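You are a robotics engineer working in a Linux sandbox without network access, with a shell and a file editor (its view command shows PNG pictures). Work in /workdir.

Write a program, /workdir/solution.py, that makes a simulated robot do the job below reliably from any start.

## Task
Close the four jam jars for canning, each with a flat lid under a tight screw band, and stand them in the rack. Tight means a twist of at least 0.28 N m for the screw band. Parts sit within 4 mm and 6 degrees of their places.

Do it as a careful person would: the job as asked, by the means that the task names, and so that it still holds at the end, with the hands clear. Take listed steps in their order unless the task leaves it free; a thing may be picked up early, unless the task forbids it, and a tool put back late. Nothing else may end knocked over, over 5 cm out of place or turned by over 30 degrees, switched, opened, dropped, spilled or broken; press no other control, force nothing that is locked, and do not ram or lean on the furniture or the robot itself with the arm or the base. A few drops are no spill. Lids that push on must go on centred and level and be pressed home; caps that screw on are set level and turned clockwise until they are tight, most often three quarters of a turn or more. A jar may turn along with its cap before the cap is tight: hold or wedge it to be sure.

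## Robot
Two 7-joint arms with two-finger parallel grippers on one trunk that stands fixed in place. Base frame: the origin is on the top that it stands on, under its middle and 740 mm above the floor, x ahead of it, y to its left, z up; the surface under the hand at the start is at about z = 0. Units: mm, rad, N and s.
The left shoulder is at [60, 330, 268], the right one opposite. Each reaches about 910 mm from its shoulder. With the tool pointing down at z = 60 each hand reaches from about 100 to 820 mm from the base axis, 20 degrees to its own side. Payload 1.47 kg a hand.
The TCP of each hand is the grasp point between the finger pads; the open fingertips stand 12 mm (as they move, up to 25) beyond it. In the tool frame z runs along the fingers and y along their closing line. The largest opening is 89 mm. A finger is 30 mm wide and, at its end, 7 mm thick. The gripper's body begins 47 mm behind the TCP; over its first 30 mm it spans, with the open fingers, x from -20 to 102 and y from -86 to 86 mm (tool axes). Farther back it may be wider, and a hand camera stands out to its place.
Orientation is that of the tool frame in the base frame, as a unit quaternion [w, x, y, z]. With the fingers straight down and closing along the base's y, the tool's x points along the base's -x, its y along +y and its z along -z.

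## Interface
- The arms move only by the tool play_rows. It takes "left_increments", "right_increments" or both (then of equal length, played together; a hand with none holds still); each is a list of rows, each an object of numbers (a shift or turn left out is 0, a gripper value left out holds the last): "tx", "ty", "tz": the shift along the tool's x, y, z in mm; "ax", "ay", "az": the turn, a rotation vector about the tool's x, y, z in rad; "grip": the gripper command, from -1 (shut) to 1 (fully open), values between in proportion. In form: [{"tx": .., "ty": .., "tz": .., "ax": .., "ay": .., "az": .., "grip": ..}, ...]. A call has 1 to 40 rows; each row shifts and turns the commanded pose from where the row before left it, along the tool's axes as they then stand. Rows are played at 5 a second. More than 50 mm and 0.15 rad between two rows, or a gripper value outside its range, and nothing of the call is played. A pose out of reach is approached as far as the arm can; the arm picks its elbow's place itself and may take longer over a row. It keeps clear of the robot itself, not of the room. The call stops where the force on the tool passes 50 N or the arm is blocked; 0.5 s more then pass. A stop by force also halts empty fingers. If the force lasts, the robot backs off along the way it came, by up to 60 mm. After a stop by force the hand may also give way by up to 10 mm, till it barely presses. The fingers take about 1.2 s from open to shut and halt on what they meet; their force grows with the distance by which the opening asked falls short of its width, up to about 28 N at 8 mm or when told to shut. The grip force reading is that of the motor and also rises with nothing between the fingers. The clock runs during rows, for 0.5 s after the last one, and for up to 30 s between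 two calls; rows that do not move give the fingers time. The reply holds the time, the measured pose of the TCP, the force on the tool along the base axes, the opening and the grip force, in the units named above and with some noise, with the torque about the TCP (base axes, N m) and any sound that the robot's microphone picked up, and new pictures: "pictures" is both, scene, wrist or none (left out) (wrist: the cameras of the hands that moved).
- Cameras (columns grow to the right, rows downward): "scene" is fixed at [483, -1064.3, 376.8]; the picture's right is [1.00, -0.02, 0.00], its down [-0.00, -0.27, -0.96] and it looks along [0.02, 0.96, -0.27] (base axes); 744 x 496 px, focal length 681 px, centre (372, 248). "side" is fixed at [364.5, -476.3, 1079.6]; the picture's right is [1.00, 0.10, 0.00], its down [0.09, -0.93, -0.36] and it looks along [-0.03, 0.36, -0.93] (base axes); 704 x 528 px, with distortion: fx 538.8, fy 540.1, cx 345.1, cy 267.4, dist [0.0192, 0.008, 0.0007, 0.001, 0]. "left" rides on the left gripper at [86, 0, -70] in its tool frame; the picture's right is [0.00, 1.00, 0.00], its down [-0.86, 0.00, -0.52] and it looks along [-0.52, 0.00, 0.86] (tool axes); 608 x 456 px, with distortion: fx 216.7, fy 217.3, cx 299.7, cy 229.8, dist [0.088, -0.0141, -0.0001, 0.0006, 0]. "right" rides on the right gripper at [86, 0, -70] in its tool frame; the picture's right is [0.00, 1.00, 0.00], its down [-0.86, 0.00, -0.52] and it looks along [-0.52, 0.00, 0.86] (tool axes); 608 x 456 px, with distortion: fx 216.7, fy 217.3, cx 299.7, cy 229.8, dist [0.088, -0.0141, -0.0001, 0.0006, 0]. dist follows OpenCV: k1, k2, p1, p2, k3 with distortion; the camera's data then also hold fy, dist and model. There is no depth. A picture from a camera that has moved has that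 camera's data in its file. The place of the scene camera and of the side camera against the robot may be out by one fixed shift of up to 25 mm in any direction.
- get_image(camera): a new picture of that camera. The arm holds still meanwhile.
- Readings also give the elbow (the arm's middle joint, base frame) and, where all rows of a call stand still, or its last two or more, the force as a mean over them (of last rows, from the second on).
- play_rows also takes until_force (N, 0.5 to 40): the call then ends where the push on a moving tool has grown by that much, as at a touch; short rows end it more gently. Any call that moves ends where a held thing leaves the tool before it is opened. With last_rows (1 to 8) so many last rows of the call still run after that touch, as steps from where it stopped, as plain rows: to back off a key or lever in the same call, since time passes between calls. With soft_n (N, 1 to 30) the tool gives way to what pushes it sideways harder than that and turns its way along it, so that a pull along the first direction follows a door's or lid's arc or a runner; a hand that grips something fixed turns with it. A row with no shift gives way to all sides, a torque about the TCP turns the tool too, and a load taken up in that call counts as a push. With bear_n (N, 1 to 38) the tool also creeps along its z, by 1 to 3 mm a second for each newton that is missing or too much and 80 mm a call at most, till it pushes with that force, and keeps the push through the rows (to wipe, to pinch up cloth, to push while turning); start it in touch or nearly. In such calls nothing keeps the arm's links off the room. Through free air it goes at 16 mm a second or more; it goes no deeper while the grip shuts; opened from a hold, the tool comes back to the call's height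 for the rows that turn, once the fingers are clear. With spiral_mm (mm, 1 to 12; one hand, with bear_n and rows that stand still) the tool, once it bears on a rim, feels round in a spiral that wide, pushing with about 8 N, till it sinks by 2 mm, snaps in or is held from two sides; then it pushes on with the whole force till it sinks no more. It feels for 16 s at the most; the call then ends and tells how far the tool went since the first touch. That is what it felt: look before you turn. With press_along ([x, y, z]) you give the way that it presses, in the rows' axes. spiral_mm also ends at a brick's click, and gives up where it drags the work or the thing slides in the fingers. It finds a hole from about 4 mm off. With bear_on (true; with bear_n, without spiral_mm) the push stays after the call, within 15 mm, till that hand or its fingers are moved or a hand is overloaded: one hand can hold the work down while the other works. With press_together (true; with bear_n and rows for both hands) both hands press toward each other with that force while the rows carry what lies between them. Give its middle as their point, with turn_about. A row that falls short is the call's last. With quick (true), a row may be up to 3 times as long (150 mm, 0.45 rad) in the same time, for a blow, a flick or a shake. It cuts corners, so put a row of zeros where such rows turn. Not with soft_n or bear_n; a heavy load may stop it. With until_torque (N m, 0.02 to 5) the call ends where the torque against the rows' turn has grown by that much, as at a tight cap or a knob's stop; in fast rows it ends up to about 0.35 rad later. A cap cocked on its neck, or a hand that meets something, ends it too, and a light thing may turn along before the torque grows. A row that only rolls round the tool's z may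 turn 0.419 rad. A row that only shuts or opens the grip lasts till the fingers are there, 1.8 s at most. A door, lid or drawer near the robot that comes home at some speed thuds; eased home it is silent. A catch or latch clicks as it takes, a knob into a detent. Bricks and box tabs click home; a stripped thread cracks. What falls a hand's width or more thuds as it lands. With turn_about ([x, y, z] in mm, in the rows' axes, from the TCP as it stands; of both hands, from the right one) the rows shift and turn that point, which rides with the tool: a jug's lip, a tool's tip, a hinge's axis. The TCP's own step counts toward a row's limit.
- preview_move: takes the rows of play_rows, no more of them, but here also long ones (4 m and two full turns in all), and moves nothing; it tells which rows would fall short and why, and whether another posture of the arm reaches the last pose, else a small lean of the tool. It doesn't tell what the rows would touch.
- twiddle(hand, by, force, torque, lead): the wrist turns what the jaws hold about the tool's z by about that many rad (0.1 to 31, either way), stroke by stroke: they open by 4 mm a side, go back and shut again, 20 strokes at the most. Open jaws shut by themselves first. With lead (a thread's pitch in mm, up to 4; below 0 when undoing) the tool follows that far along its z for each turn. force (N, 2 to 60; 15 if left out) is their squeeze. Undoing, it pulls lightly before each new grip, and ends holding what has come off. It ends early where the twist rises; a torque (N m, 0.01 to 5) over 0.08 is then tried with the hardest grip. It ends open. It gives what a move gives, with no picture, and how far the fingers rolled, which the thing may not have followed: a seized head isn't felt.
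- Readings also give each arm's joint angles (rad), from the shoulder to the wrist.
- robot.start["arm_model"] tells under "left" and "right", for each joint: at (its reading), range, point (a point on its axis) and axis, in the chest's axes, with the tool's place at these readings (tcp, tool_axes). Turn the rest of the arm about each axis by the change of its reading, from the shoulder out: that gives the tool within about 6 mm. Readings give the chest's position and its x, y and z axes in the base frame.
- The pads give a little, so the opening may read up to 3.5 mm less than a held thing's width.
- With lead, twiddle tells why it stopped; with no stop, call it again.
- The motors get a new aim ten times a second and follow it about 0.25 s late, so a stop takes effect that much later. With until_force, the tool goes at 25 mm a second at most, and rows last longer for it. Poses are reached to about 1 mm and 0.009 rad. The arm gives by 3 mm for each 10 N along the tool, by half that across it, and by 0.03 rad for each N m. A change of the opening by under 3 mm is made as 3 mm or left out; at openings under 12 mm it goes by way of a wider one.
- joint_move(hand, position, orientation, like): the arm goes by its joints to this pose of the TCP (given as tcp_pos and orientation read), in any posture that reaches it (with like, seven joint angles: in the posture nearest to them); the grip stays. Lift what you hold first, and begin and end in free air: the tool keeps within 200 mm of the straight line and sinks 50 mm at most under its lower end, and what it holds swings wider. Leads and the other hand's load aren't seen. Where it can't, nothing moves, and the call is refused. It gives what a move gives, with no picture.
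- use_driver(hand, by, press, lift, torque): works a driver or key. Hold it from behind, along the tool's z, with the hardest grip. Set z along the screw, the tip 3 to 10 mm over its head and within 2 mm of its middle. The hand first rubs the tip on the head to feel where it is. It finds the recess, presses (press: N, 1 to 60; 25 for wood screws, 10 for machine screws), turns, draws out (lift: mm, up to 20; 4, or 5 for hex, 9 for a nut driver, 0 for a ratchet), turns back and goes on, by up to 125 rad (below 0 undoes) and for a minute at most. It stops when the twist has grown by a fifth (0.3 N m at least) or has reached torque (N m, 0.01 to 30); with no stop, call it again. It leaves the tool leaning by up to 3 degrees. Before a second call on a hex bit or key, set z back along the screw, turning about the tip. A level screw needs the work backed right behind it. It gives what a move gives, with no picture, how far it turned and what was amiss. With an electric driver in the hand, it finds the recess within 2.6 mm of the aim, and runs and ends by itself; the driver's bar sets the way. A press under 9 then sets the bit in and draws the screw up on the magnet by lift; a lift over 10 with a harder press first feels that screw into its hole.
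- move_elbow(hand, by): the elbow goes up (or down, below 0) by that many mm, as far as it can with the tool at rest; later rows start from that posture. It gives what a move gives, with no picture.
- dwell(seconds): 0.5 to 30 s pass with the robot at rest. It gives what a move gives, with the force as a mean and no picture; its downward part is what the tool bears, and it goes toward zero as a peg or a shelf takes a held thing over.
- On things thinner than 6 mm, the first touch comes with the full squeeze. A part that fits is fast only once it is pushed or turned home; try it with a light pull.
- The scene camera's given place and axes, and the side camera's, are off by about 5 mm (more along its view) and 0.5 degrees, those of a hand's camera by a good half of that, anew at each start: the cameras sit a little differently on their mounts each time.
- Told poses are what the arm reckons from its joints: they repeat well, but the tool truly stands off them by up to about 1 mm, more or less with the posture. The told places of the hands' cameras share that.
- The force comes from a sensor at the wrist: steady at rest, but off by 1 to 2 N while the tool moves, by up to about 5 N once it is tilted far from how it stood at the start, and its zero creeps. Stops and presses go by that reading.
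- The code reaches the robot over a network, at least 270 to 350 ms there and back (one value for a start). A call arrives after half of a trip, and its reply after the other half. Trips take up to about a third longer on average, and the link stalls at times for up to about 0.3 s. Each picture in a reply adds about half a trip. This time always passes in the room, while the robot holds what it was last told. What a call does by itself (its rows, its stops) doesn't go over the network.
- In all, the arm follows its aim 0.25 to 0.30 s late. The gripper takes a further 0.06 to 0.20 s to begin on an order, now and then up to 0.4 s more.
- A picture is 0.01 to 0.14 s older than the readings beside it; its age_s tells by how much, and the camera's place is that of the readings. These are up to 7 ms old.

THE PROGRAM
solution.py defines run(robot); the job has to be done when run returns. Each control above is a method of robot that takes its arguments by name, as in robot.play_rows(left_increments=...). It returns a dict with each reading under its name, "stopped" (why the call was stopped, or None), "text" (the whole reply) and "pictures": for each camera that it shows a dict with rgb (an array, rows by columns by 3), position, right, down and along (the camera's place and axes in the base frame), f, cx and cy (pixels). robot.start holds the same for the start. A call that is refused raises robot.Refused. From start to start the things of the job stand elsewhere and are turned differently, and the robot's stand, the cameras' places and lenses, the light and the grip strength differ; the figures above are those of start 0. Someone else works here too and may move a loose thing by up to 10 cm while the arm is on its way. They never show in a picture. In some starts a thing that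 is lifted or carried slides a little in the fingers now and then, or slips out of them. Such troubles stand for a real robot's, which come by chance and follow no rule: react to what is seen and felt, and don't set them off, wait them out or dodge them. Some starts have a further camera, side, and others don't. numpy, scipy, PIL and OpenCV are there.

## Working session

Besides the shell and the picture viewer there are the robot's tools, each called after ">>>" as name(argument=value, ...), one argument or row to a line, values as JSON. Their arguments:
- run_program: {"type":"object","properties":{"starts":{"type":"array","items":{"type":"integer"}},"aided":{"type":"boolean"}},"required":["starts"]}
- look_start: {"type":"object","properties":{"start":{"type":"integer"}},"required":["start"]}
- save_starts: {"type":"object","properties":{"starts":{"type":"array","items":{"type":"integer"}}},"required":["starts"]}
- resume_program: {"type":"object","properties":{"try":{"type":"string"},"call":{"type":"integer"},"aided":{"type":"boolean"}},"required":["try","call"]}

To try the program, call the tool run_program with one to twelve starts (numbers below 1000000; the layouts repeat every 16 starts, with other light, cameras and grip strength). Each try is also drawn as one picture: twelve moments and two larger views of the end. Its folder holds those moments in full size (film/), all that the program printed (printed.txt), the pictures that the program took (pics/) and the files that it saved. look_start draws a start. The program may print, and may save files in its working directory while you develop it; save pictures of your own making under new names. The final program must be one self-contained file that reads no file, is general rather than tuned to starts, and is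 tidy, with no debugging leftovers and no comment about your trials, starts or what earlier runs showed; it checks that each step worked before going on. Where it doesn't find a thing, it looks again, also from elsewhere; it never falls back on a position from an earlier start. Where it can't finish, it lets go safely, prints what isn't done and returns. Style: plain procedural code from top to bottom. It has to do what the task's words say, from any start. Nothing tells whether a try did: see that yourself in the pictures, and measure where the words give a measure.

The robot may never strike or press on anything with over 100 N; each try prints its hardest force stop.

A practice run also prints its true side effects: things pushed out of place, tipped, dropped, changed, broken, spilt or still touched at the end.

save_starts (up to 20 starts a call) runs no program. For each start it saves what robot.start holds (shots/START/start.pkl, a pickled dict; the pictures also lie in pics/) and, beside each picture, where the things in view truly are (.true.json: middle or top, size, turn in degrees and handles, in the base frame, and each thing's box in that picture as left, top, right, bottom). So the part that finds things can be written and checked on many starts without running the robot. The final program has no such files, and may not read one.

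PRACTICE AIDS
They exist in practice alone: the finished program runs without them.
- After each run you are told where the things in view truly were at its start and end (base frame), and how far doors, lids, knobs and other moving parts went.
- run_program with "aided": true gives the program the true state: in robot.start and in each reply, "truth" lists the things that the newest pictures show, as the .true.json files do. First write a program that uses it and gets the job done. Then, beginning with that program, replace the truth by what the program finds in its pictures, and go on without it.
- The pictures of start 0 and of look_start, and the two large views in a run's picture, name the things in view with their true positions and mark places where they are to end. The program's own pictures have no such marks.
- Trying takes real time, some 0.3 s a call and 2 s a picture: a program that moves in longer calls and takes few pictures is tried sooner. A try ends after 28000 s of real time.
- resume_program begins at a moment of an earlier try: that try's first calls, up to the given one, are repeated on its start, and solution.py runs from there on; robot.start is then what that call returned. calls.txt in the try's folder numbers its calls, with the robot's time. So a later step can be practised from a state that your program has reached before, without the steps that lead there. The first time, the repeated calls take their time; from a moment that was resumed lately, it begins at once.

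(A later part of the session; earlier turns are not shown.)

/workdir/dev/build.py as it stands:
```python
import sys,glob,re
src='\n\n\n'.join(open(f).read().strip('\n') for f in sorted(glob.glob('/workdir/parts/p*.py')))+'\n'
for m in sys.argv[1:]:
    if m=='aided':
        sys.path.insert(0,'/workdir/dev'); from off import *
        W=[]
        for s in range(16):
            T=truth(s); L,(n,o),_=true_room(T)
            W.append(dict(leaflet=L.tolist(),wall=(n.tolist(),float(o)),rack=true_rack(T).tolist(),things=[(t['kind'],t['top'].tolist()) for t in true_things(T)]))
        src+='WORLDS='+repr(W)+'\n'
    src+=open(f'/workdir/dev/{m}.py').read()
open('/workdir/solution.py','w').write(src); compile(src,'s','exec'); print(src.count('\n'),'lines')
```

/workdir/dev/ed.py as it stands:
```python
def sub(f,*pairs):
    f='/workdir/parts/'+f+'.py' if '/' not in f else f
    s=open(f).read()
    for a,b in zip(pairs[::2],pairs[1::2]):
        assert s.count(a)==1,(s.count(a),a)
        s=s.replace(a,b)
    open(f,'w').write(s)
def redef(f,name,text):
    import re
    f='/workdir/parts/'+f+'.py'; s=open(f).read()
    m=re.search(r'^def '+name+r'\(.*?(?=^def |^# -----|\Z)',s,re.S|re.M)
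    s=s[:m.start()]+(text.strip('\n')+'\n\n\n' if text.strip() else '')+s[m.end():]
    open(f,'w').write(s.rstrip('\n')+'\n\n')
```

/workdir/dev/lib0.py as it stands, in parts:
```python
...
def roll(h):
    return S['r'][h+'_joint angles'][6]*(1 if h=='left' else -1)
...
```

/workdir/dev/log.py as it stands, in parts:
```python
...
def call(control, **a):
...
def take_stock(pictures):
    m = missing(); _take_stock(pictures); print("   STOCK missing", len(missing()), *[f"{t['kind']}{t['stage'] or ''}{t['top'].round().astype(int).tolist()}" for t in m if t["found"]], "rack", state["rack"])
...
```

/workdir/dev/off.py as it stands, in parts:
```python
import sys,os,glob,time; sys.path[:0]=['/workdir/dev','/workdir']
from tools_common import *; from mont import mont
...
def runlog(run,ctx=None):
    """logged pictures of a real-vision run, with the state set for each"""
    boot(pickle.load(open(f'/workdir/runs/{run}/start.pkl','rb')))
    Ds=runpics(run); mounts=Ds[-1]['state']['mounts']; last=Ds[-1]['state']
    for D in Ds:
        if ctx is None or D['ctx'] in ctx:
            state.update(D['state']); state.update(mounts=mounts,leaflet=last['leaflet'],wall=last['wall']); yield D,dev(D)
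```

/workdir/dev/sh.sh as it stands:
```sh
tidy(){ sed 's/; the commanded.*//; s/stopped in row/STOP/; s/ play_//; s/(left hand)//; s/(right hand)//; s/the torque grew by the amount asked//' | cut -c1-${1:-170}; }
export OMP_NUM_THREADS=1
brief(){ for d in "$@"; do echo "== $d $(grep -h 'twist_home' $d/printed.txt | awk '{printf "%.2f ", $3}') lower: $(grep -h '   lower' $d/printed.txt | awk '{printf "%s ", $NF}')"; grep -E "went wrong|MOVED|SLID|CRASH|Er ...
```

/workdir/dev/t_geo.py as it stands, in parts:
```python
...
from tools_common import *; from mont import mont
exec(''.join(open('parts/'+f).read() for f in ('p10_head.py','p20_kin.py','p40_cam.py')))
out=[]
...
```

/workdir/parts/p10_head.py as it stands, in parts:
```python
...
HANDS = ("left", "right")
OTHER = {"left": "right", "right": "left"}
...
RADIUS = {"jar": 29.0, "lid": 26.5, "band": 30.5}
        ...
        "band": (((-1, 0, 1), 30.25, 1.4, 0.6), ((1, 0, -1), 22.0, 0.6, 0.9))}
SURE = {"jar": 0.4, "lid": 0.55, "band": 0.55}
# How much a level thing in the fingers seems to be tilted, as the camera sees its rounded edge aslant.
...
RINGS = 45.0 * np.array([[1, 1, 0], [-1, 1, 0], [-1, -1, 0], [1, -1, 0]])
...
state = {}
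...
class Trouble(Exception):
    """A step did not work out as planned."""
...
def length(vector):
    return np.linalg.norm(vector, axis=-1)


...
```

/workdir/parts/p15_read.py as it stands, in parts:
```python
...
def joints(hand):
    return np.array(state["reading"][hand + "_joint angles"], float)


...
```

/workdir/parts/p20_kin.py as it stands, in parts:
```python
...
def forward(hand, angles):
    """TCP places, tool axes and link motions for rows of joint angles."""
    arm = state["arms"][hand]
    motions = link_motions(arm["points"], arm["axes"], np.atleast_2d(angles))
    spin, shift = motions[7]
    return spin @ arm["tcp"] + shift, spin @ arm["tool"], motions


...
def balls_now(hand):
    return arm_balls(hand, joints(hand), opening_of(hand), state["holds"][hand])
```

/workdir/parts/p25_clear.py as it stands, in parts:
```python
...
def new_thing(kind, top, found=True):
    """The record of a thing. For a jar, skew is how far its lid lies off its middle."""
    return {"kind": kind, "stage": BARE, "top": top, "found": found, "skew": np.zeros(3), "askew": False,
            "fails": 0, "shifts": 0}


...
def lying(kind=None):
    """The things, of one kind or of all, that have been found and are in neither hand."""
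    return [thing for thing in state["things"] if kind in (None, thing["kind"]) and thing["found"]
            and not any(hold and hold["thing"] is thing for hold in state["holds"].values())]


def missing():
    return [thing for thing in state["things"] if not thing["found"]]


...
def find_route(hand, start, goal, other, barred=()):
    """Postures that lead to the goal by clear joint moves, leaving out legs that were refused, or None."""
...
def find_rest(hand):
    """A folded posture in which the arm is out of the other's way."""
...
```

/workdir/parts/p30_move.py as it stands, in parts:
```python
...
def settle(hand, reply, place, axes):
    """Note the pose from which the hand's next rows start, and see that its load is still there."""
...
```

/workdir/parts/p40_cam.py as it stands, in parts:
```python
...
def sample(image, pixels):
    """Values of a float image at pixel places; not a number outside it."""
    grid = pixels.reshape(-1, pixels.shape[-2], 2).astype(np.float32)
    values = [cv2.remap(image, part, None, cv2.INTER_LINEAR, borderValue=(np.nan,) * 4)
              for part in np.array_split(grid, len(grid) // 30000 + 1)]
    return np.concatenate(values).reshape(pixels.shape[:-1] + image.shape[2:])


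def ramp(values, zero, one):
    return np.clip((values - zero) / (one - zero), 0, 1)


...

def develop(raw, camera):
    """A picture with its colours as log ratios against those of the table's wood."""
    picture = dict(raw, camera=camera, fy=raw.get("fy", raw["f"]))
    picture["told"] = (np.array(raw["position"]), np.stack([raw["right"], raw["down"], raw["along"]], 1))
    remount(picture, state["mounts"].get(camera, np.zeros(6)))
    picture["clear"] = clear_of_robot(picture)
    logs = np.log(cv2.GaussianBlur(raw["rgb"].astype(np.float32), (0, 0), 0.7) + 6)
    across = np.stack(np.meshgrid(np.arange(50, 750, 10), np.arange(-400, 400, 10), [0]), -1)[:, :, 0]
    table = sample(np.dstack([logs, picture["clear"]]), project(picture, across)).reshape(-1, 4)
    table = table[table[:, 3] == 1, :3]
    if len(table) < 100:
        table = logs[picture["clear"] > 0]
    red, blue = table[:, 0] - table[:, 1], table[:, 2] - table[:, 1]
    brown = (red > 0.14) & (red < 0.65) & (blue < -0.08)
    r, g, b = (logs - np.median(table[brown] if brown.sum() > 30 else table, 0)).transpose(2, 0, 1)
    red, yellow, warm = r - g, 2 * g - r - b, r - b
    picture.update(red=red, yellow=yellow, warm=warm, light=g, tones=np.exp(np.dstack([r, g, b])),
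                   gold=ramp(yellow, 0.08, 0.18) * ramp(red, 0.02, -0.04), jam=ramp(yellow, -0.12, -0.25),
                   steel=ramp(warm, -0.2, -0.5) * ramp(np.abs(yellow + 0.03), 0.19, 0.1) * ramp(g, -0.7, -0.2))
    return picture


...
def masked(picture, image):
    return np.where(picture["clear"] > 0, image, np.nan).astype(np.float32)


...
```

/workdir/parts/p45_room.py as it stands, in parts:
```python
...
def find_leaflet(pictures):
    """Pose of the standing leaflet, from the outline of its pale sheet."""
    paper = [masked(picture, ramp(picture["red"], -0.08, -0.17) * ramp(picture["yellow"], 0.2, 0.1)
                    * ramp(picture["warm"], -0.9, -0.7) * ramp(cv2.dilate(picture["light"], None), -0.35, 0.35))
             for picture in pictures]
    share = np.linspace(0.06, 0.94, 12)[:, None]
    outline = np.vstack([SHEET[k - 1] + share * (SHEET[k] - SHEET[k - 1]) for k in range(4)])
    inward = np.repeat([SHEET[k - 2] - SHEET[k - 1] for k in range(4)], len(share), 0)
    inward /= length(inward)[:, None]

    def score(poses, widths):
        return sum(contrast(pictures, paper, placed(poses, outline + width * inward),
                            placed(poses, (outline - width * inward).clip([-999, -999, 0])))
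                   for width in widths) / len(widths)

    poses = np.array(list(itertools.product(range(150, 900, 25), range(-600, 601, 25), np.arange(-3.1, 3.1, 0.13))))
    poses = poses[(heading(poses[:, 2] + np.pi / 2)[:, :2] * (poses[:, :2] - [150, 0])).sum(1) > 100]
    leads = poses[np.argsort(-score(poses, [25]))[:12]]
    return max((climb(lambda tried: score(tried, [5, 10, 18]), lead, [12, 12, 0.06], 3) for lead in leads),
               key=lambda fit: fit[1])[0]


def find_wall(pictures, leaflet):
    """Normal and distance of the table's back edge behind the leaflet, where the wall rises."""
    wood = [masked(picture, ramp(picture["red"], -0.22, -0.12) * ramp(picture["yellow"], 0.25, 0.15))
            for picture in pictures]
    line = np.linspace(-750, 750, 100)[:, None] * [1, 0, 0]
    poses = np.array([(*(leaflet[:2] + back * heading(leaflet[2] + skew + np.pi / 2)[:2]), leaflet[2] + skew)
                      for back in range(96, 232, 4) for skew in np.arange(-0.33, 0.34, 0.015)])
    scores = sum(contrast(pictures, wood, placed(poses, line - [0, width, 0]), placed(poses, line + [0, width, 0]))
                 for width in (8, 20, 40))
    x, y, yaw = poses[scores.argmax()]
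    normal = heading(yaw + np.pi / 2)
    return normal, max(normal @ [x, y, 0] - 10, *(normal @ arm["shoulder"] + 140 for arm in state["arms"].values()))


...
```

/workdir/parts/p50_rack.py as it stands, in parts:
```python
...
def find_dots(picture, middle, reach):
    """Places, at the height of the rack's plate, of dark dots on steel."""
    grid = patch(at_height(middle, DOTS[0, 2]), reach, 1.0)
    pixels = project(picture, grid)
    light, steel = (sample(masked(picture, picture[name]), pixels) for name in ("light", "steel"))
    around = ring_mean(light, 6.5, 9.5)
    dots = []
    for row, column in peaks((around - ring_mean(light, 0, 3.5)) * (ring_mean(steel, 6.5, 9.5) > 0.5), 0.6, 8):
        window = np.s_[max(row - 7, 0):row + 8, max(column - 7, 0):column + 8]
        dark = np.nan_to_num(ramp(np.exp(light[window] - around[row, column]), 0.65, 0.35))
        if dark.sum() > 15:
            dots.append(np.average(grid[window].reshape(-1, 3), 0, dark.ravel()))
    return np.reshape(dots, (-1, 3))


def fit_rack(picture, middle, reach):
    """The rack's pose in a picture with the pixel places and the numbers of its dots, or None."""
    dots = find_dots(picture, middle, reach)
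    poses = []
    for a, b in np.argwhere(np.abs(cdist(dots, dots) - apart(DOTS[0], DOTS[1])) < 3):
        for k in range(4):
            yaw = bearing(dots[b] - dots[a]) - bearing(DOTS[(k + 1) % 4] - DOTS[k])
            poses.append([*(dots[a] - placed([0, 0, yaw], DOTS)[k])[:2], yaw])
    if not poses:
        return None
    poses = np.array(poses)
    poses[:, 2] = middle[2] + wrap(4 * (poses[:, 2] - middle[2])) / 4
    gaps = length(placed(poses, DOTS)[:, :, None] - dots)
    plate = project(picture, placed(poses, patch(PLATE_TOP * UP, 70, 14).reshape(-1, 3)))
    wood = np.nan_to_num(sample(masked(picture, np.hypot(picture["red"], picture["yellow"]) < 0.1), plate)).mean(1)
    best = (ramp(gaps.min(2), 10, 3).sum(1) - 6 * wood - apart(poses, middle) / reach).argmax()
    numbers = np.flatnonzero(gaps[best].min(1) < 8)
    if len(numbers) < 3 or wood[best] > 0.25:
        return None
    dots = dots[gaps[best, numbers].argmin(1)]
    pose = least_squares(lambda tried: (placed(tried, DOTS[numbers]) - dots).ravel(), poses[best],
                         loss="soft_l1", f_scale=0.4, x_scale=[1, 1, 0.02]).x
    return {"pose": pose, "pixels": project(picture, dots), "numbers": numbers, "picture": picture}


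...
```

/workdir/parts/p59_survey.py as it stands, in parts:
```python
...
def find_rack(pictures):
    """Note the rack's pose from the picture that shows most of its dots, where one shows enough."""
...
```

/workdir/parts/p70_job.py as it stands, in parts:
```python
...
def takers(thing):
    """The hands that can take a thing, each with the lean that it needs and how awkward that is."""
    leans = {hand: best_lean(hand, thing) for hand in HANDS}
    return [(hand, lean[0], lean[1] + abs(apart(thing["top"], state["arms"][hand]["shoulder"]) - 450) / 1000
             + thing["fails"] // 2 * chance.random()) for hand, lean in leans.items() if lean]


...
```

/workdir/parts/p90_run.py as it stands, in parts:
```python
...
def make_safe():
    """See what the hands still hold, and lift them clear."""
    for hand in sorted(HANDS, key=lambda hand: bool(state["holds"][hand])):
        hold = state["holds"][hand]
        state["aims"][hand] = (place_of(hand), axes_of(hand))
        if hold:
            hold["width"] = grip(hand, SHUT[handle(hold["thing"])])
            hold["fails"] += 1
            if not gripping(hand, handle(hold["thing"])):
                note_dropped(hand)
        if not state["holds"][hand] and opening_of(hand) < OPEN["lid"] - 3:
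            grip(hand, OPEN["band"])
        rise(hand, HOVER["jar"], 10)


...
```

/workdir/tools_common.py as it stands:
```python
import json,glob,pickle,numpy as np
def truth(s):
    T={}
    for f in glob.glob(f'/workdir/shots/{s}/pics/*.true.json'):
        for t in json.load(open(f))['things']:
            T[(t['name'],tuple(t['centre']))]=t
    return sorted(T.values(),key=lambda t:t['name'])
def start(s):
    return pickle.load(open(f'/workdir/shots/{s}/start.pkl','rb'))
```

```bash
cd /workdir && source dev/sh.sh; for d in runs/011_*; do echo == $d; grep -E "REFUSED|QERR" $d/printed.txt | cut -c1-330 | head -4; done
```

```text
== runs/011_start49
  [35] r joint t=62.9 p=[396.7, 79.5, 150.1] yaw=-174 F=[0.4, -0.1, 0.4] Tz=0.0 w=88.8  {'QERR': [-0.09, -0.0, 0.1, 0.0, -0.03, -0.0, 0.02]}
  [164] r joint t=401.9 p=[545.5, -442.4, 249.5] yaw=119 F=[-0.3, 0.1, -2.5] Tz=0.01 w=60.3  {'QERR': [0.16, 0.01, -0.16, -0.01, 0.02, 0.01, -0.01]}
  [192] r joint t=471.8 p=[545.4, -442.2, 248.9] yaw=119 F=[-0.7, -0.3, 0.1] Tz=0.0 w=59.6  {'QERR': [0.1, 0.0, -0.1, -0.0, 0.01, 0.0, -0.0]}
  [230] l joint t=556.6 p=[155.5, -16.1, 134.6] yaw=17 F=[-0.3, 0.0, 0.1] Tz=-0.01 w=60.3  {'QERR': [-0.08, -0.0, 0.09, 0.01, 0.0, -0.01, -0.0]}
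== runs/011_start51
== runs/011_start54
  [36] r joint t=64.8 p=[286.4, 60.7, 150.1] yaw=-75 F=[0.4, 0.1, -0.3] Tz=0.01 w=88.9  {'QERR': [-0.14, 0.0, 0.14, -0.0, -0.01, 0.0, 0.0]}
  [38] r joint t=69.0 p=[287.4, 60.2, 150.0] yaw=14 F=[0.1, 0.0, 0.0] Tz=-0.01 w=88.9  {'QERR': [-0.2, 0.0, 0.19, -0.0, -0.01, 0.0, 0.01]}
  [40] r joint t=73.5 p=[286.6, 60.7, 150.0] yaw=106 F=[0.0, -0.1, 0.1] Tz=-0.01 w=88.9  {'QERR': [-0.25, 0.0, 0.25, -0.0, -0.02, 0.0, 0.01]}
  [42] r joint t=107.1 p=[286.8, 59.8, 149.8] yaw=-166 F=[0.1, -0.1, -0.1] Tz=-0.01 w=88.9  {'QERR': [-0.3, 0.0, 0.3, 0.0, -0.01, -0.0, 0.01]}
== runs/011_start55
  [196] r joint t=463.3 p=[518.9, -280.3, 134.8] yaw=6 F=[-0.6, 0.1, -0.5] Tz=-0.01 w=52.8  {'QERR': [0.08, 0.0, -0.09, -0.0, 0.01, 0.0, -0.01]}
  [308] r joint t=713.3 p=[219.2, 88.7, 134.6] yaw=69 F=[-0.3, 0.8, -0.3] Tz=-0.01 w=53.2  {'QERR': [-0.09, 0.0, 0.09, -0.0, -0.01, 0.0, 0.01]}
  [325] joint_move r REFUSED it found no way there; nothing moved [327.  30. 135.] [0.94, -0.11, -0.0, 2.78, -0.0, -0.13, -0.0]
== runs/011_start56
  [187] l joint t=454.9 p=[290.1, -5.6, 434.4] yaw=52 F=[0.1, 0.2, 0.4] Tz=0.0 w=88.7  {'QERR': [0.09, 0.03, -0.07, -0.0, -0.03, -0.04, 0.01]}
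  [221] r joint t=537.8 p=[181.4, 96.2, 134.3] yaw=33 F=[0.4, 0.1, -0.3] Tz=0.0 w=69.9  {'QERR': [-0.22, 0.0, 0.23, -0.0, -0.02, -0.0, 0.01]}
  [228] r joint t=551.4 p=[242.5, 52.9, 134.8] yaw=34 F=[0.2, -0.1, -0.2] Tz=0.01 w=52.1  {'QERR': [-0.17, 0.0, 0.17, 0.0, 0.01, -0.0, -0.01]}
  [284] l joint t=682.9 p=[398.4, 28.3, 199.6] yaw=-74 F=[0.0, 0.0, -2.9] Tz=0.01 w=59.7  {'QERR': [-0.16, 0.0, 0.15, -0.0, 0.0, 0.0, -0.0]}
== runs/011_start57
  [30] l joint t=51.8 p=[447.6, 192.6, 149.9] yaw=-66 F=[0.1, -0.4, 0.4] Tz=0.0 w=88.9  {'QERR': [0.13, -0.0, -0.12, 0.0, -0.02, -0.0, 0.02]}
  [43] r joint t=79.9 p=[425.6, 161.8, 150.1] yaw=-172 F=[0.3, 0.3, -0.2] Tz=0.01 w=88.9  {'QERR': [-0.07, 0.0, 0.08, -0.0, -0.05, 0.0, 0.03]}
  [88] r joint t=223.4 p=[86.7, -161.0, 137.6] yaw=105 F=[-0.1, 0.7, -0.6] Tz=0.05 w=88.9  {'QERR': [-0.11, 0.0, 0.11, -0.0, 0.0, 0.0, -0.0]}
  [113] joint_move r REFUSED it found no way there; nothing moved [ 208. -253.  597.] [0.87, -0.9, 0.03, 1.69, -0.3, 1.95, -0.47]
== runs/011_start58
  [62] l joint t=144.2 p=[440.8, 512.1, 135.1] yaw=-16 F=[-0.1, -0.1, -0.3] Tz=0.02 w=75.7  {'QERR': [0.08, 0.0, -0.08, -0.01, -0.0, 0.0, 0.0]}
  [70] l joint t=165.2 p=[458.6, 239.4, 134.8] yaw=117 F=[0.1, 0.0, -0.3] Tz=0.01 w=60.4  {'QERR': [-0.11, 0.0, 0.11, -0.0, 0.01, 0.0, -0.01]}
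  [82] joint_move r REFUSED it found no way there; nothing moved [361. 117. 204.] [1.23, 0.86, 0.27, 1.32, -1.2, 2.06, -0.77]
  [84] joint_move r REFUSED it found no way there; nothing moved [361. 117. 204.] [1.23, 0.86, 0.27, 1.32, -1.2, 2.06, -0.77]
== runs/011_start59
  [253] r joint t=608.4 p=[450.8, 28.2, 142.0] yaw=42 F=[-5.4, 3.8, 1.9] Tz=0.04 w=49.5 stopped (right hand): the held thing left the tool; the commanded pose is now the measured one {'stopped (right hand)': 'the held thing left the tool; the commanded pose is now the measured one', 'QERR': [0.58, -0.23, 0.04, 0.32, -0.01, -0.08
  [291] l joint t=691.6 p=[143.8, -170.5, 135.4] yaw=72 F=[0.8, -1.4, 0.3] Tz=-0.07 w=75.6  {'QERR': [0.12, -0.01, -0.11, -0.0, 0.03, 0.01, -0.03]}
  [399] l joint t=946.4 p=[7.3, 157.2, 134.8] yaw=-163 F=[1.0, -1.3, 1.0] Tz=-0.04 w=75.6  {'QERR': [-0.08, -0.01, 0.05, 0.01, 0.04, -0.01, -0.05]}
  [407] joint_move l REFUSED it found no way there; nothing moved [232. -29. 211.] [0.99, -0.56, 0.07, 2.87, -0.91, 0.15, 0.48]
== runs/011_start60
  [50] l joint t=118.4 p=[524.2, 380.9, 134.8] yaw=-63 F=[-0.1, -0.2, -0.3] Tz=-0.01 w=69.9  {'QERR': [-0.13, 0.0, 0.13, -0.0, -0.02, 0.0, 0.01]}
  [57] l joint t=130.7 p=[472.4, 285.9, 134.8] yaw=-53 F=[0.3, -0.1, -0.1] Tz=0.0 w=52.8  {'QERR': [-0.22, -0.0, 0.22, -0.0, 0.02, -0.0, -0.02]}
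  [148] l joint t=330.5 p=[292.4, -69.8, 265.1] yaw=-107 F=[0.0, 0.2, -0.2] Tz=-0.01 w=75.7  {'QERR': [-0.21, -0.0, 0.21, -0.0, 0.0, 0.0, -0.0]}
  [207] l joint t=472.9 p=[182.4, -95.6, 134.8] yaw=-60 F=[0.2, 0.1, -0.4] Tz=0.0 w=69.9  {'QERR': [-0.14, -0.0, 0.14, 0.0, -0.01, -0.0, 0.01]}
== runs/011_start61
  [29] l joint t=50.3 p=[385.5, 68.2, 150.3] yaw=7 F=[0.1, -0.3, 0.6] Tz=0.0 w=88.8  {'QERR': [-0.14, -0.0, 0.14, 0.0, 0.02, 0.0, -0.01]}
  [31] l joint t=53.7 p=[385.6, 68.1, 150.0] yaw=96 F=[0.2, -0.2, 0.4] Tz=0.0 w=88.8  {'QERR': [-0.21, 0.0, 0.21, -0.0, 0.02, 0.0, -0.02]}
== runs/011_start62
  [88] r joint t=194.5 p=[372.8, 113.3, 254.5] yaw=-125 F=[0.0, 2.0, 1.9] Tz=-0.17 w=88.8  {'QERR': [-0.55, 0.26, 0.65, -0.01, 0.11, -0.03, -0.4]}
  [151] l joint t=311.0 p=[498.0, 192.1, 135.0] yaw=58 F=[0.2, 0.3, 0.3] Tz=-0.01 w=52.8  {'QERR': [-0.14, 0.01, 0.14, -0.01, -0.02, 0.01, 0.01]}
  [183] r joint t=385.0 p=[372.7, 112.8, 254.2] yaw=-127 F=[0.0, 2.0, 1.8] Tz=-0.15 w=88.4  {'QERR': [-0.55, 0.26, 0.65, -0.01, 0.12, -0.03, -0.39]}
  [217] l joint t=456.2 p=[184.8, -96.6, 134.8] yaw=-46 F=[-0.7, 0.4, 0.2] Tz=-0.01 w=69.9  {'QERR': [-0.1, 0.0, 0.1, -0.0, -0.01, -0.0, 0.02]}
== runs/011_start63
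  [28] l joint t=46.7 p=[378.3, 66.5, 150.2] yaw=6 F=[-0.2, 0.0, -0.4] Tz=0.01 w=88.8  {'QERR': [-0.15, -0.0, 0.15, -0.0, 0.02, 0.0, -0.01]}
  [40] r joint t=69.8 p=[377.3, 71.1, 150.0] yaw=-174 F=[0.1, 0.1, 0.2] Tz=0.0 w=88.8  {'QERR': [-0.09, 0.0, 0.09, -0.0, -0.03, 0.0, 0.02]}
  [52] l joint t=124.8 p=[166.2, -80.3, 134.6] yaw=-76 F=[-0.2, 0.0, -0.4] Tz=0.01 w=52.5  {'QERR': [-0.09, 0.0, 0.09, -0.0, 0.0, 0.0, -0.01]}
  [62] l joint t=143.2 p=[144.0, -80.9, 143.0] yaw=-85 F=[-0.1, -0.2, -0.5] Tz=0.01 w=76.0  {'QERR': [0.27, 0.0, -0.27, 0.0, -0.02, 0.0, 0.01]}
```

```bash
cd /workdir && source dev/sh.sh; cp -r parts /tmp/parts_011; cat > /tmp/e4.py <<'EOF'
import sys; sys.path.insert(0,'/workdir/dev')
from ed import *
redef('p30_move','travel','''
def swing(hand, posture, halvings=3):
    """Move the joints to a posture; in parts where the wrist straightens or the robot refuses. False where it still does."""
    start, (places, axes, _) = joints(hand), forward(hand, posture)
    bent = np.abs(np.linspace(start[5], posture[5], 20)).min() > 0.4
    if bent or not halvings or np.abs(posture - start)[:6].max() < 0.6:
        try:
            reply = call("joint_move", hand=hand, position=places[0].tolist(), like=posture.tolist(),
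                         orientation=np.roll(Rotation.from_matrix(axes[0]).as_quat(), 1).tolist())
            if not settle(hand, reply, places[0], axes[0]):
                raise Trouble(f"the {hand} arm was stopped on its way")
            return True
        except state["robot"].Refused:
            if not halvings:
                return False
    return swing(hand, (start + posture) / 2, halvings - 1) and swing(hand, posture, halvings - 1)


def travel(hand, goal):
    """Take the arm to a posture by joint moves that keep clear of everything. False where there is no way."""
    barred = []
    if np.abs(joints(hand) - goal).max() < 0.05 and length(forward(hand, goal)[0][0] - state["aims"][hand][0]) < 1:
        return True
    for _ in range(2):
        route = find_route(hand, joints(hand), goal, balls_now(OTHER[hand]), barred)
        if route is None:
            break
        for posture in route:
            if not swing(hand, posture):
                barred.append((joints(hand), posture))
                break
        else:
            return True
    return False
''')
sub('p90_run','''    """See what the hands still hold, and lift them clear."""
''','''    """See what the hands still hold, and lift them clear."""
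    call("dwell", seconds=0.5)
''')
sub('p10_head','SURE = {"jar": 0.4,','SURE = {"jar": 0.28,')
sub('p45_room','''    leads = poses[np.argsort(-score(poses, [25]))[:12]]
''','''    leads = poses[np.argsort(-np.concatenate([score(batch, [25]) for batch in np.array_split(poses, 20)]))[:12]]
''')
EOF
python /tmp/e4.py
cat > dev/t_mem.py <<'EOF'
from off import *
import resource
rss=lambda:resource.getrusage(resource.RUSAGE_SELF).ru_maxrss/1024
print('base',rss())
P=[]
for D,p in runlog('011_start56',('learn_room','survey','calibrate')): P.append(p)
print(len(P),'pics',rss(), {k:(v.dtype,v.shape) for k,v in P[0].items() if hasattr(v,'shape') and v.size>100})
t=time.time(); L=find_leaflet(P[:6]); print('leaflet',L,rss(),time.time()-t)
t=time.time(); W=find_wall(P[:6],L); print('wall',rss(),time.time()-t)
state['rack']=None;state['things']=[new_thing(kind, np.zeros(3), False) for kind in RADIUS for _ in RINGS]
t=time.time(); find_rack(P[:9]); print('rack',rss(),time.time()-t)
t=time.time(); take_stock(P); print('stock',rss(),time.time()-t,len(missing()))
state['rests']={h:find_rest(h) for h in HANDS}; print('rest',rss())
for t in lying()[:4]: takers(t)
print('takers',rss())
EOF
cd dev && python t_mem.py
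```

```text
base 98.140625
20 pics 434.19921875 {'rgb': (dtype('uint8'), (456, 608, 3)), 'clear': (dtype('uint8'), (456, 608)), 'red': (dtype('float32'), (456, 608)), 'yellow': (dtype('float32'), (456, 608)), 'warm': (dtype('float32'), (456, 608)), 'light': (dtype('float32'), (456, 608)), 'tones': (dtype('float32'), (456, 608, 3)), 'gold': (dtype('float32'), (456, 608)), 'jam': (dtype('float32'), (456, 608)), 'steel': (dtype('float32'), (456, 608))}
leaflet [635.   -12.    -0.83] 440.45703125 0.8035268783569336
wall 440.45703125 0.18888163566589355
rack 524.49609375 1.6434106826782227
stock 524.49609375 6.800252199172974 0
rest 524.49609375
takers 524.49609375
```

```bash
cd /workdir && source dev/sh.sh; cat > /tmp/e5.py <<'EOF'
import sys; sys.path.insert(0,'/workdir/dev')
from ed import *
sub('p40_cam','''def develop(raw, camera):
    """A picture with its colours as log ratios against those of the table's wood."""
''','''def hues(picture):
    """How much redder, yellower, warmer and lighter than the table's wood each pixel is."""
    r, g, b = np.log(picture["tones"]).transpose(2, 0, 1)
    return r - g, 2 * g - r - b, r - b, g.copy()


def develop(raw, camera):
    """A picture with its colours as ratios to those of the table's wood, and with maps of the things' colours."""
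''','''    r, g, b = (logs - np.median(table[brown] if brown.sum() > 30 else table, 0)).transpose(2, 0, 1)
    red, yellow, warm = r - g, 2 * g - r - b, r - b
    picture.update(red=red, yellow=yellow, warm=warm, light=g, tones=np.exp(np.dstack([r, g, b])),
                   gold=ramp(yellow, 0.08, 0.18) * ramp(red, 0.02, -0.04), jam=ramp(yellow, -0.12, -0.25),
                   steel=ramp(warm, -0.2, -0.5) * ramp(np.abs(yellow + 0.03), 0.19, 0.1) * ramp(g, -0.7, -0.2))
''','''    picture["tones"] = np.exp(logs - np.median(table[brown] if brown.sum() > 30 else table, 0))
    red, yellow, warm, light = hues(picture)
    picture.update(gold=ramp(yellow, 0.08, 0.18) * ramp(red, 0.02, -0.04), jam=ramp(yellow, -0.12, -0.25),
                   steel=ramp(warm, -0.2, -0.5) * ramp(np.abs(yellow + 0.03), 0.19, 0.1) * ramp(light, -0.7, -0.2))
''')
sub('p45_room','''    paper = [masked(picture, ramp(picture["red"], -0.08, -0.17) * ramp(picture["yellow"], 0.2, 0.1)
                    * ramp(picture["warm"], -0.9, -0.7) * ramp(cv2.dilate(picture["light"], None), -0.35, 0.35))
             for picture in pictures]
''','''    paper = [masked(picture, ramp(red, -0.08, -0.17) * ramp(yellow, 0.2, 0.1) * ramp(warm, -0.9, -0.7)
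                    * ramp(cv2.dilate(light, None), -0.35, 0.35))
             for picture, (red, yellow, warm, light) in zip(pictures, map(hues, pictures))]
''','''    wood = [masked(picture, ramp(picture["red"], -0.22, -0.12) * ramp(picture["yellow"], 0.25, 0.15))
            for picture in pictures]
''','''    wood = [masked(picture, ramp(red, -0.22, -0.12) * ramp(yellow, 0.25, 0.15))
            for picture, (red, yellow, _, _) in zip(pictures, map(hues, pictures))]
''')
sub('p50_rack','''    light, steel = (sample(masked(picture, picture[name]), pixels) for name in ("light", "steel"))
''','''    light, steel = (sample(masked(picture, image), pixels) for image in (hues(picture)[3], picture["steel"]))
''','''np.hypot(picture["red"], picture["yellow"]) < 0.1''','''np.hypot(*hues(picture)[:2]) < 0.1''')
EOF
python /tmp/e5.py; grep -n '"red"\|"yellow"\|"warm"\|"light"' parts/*; cd dev && python t_mem.py; cd ..; (cd dev; timeout 500 python fake.py 6 11 3 | cut -c1-200)
```

```text
base 98.64453125
20 pics 310.078125 {'rgb': (dtype('uint8'), (456, 608, 3)), 'clear': (dtype('uint8'), (456, 608)), 'tones': (dtype('float32'), (456, 608, 3)), 'gold': (dtype('float32'), (456, 608)), 'jam': (dtype('float32'), (456, 608)), 'steel': (dtype('float32'), (456, 608))}
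leaflet [635.   -12.    -0.83] 316.4609375 0.7750406265258789
wall 316.4609375 0.1801314353942871
rack 399.46484375 1.631814956665039
stock 399.46484375 6.680541515350342 0
rest 399.46484375
takers 399.46484375
6  55s moves 106
    R:jar(-95,-195)@0.2 >ASIDE L:lid(522,242) >(480,75) L:band(484,407) >screw >T >rack
    L:lid(454,310) >(688,380) L:band(595,144) >screw >T >rack
    R:lid(44,-100)@-0.2 >(196,-115) L:band(236,-306)@0.4 >ASIDE L:band(479,120) >screw >T >rack
    L:lid(112,-168)@-0.4 >(372,257) R:band(145,-229)@0.6 >ASIDE L:band(480,105) >screw >T >rack
   
11  36s moves 88
    L:jar(59,86) >ASIDE R:lid(525,-381) >(209,-44) R:band(601,-528) >screw >T >rack
    R:lid(592,-313) >(607,-175) R:band(709,-399) >screw >T >rack
    R:lid(182,98) >(712,-250) L:band(143,-175)@-0.4 >ASIDE R:band(300,59) >screw >T >rack
    R:lid(115,30) >(261,-253) L:band(4,154)@0.2 >ASIDE L:band(209,-59) >screw >T >rack
   
3  15s moves 50
    R:lid(525,-451) >(301,-372) R:band(464,-521) >screw >T >rack
    R:lid(592,-383) >(-57,-145) R:band(613,-527) >screw >T >rack
    R:lid(182,27) >(483,-346) R:band(141,-219)@-0.4 >ASIDE R:band(299,0) >screw >T >rack
    L:lid(115,-41) >(217,112) L:band(71,176)@0.4 >ASIDE L:band(224,-74) >screw >T >rack
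   
```

```bash
cd /workdir && python dev/build.py log
```

```text
1830 lines
```

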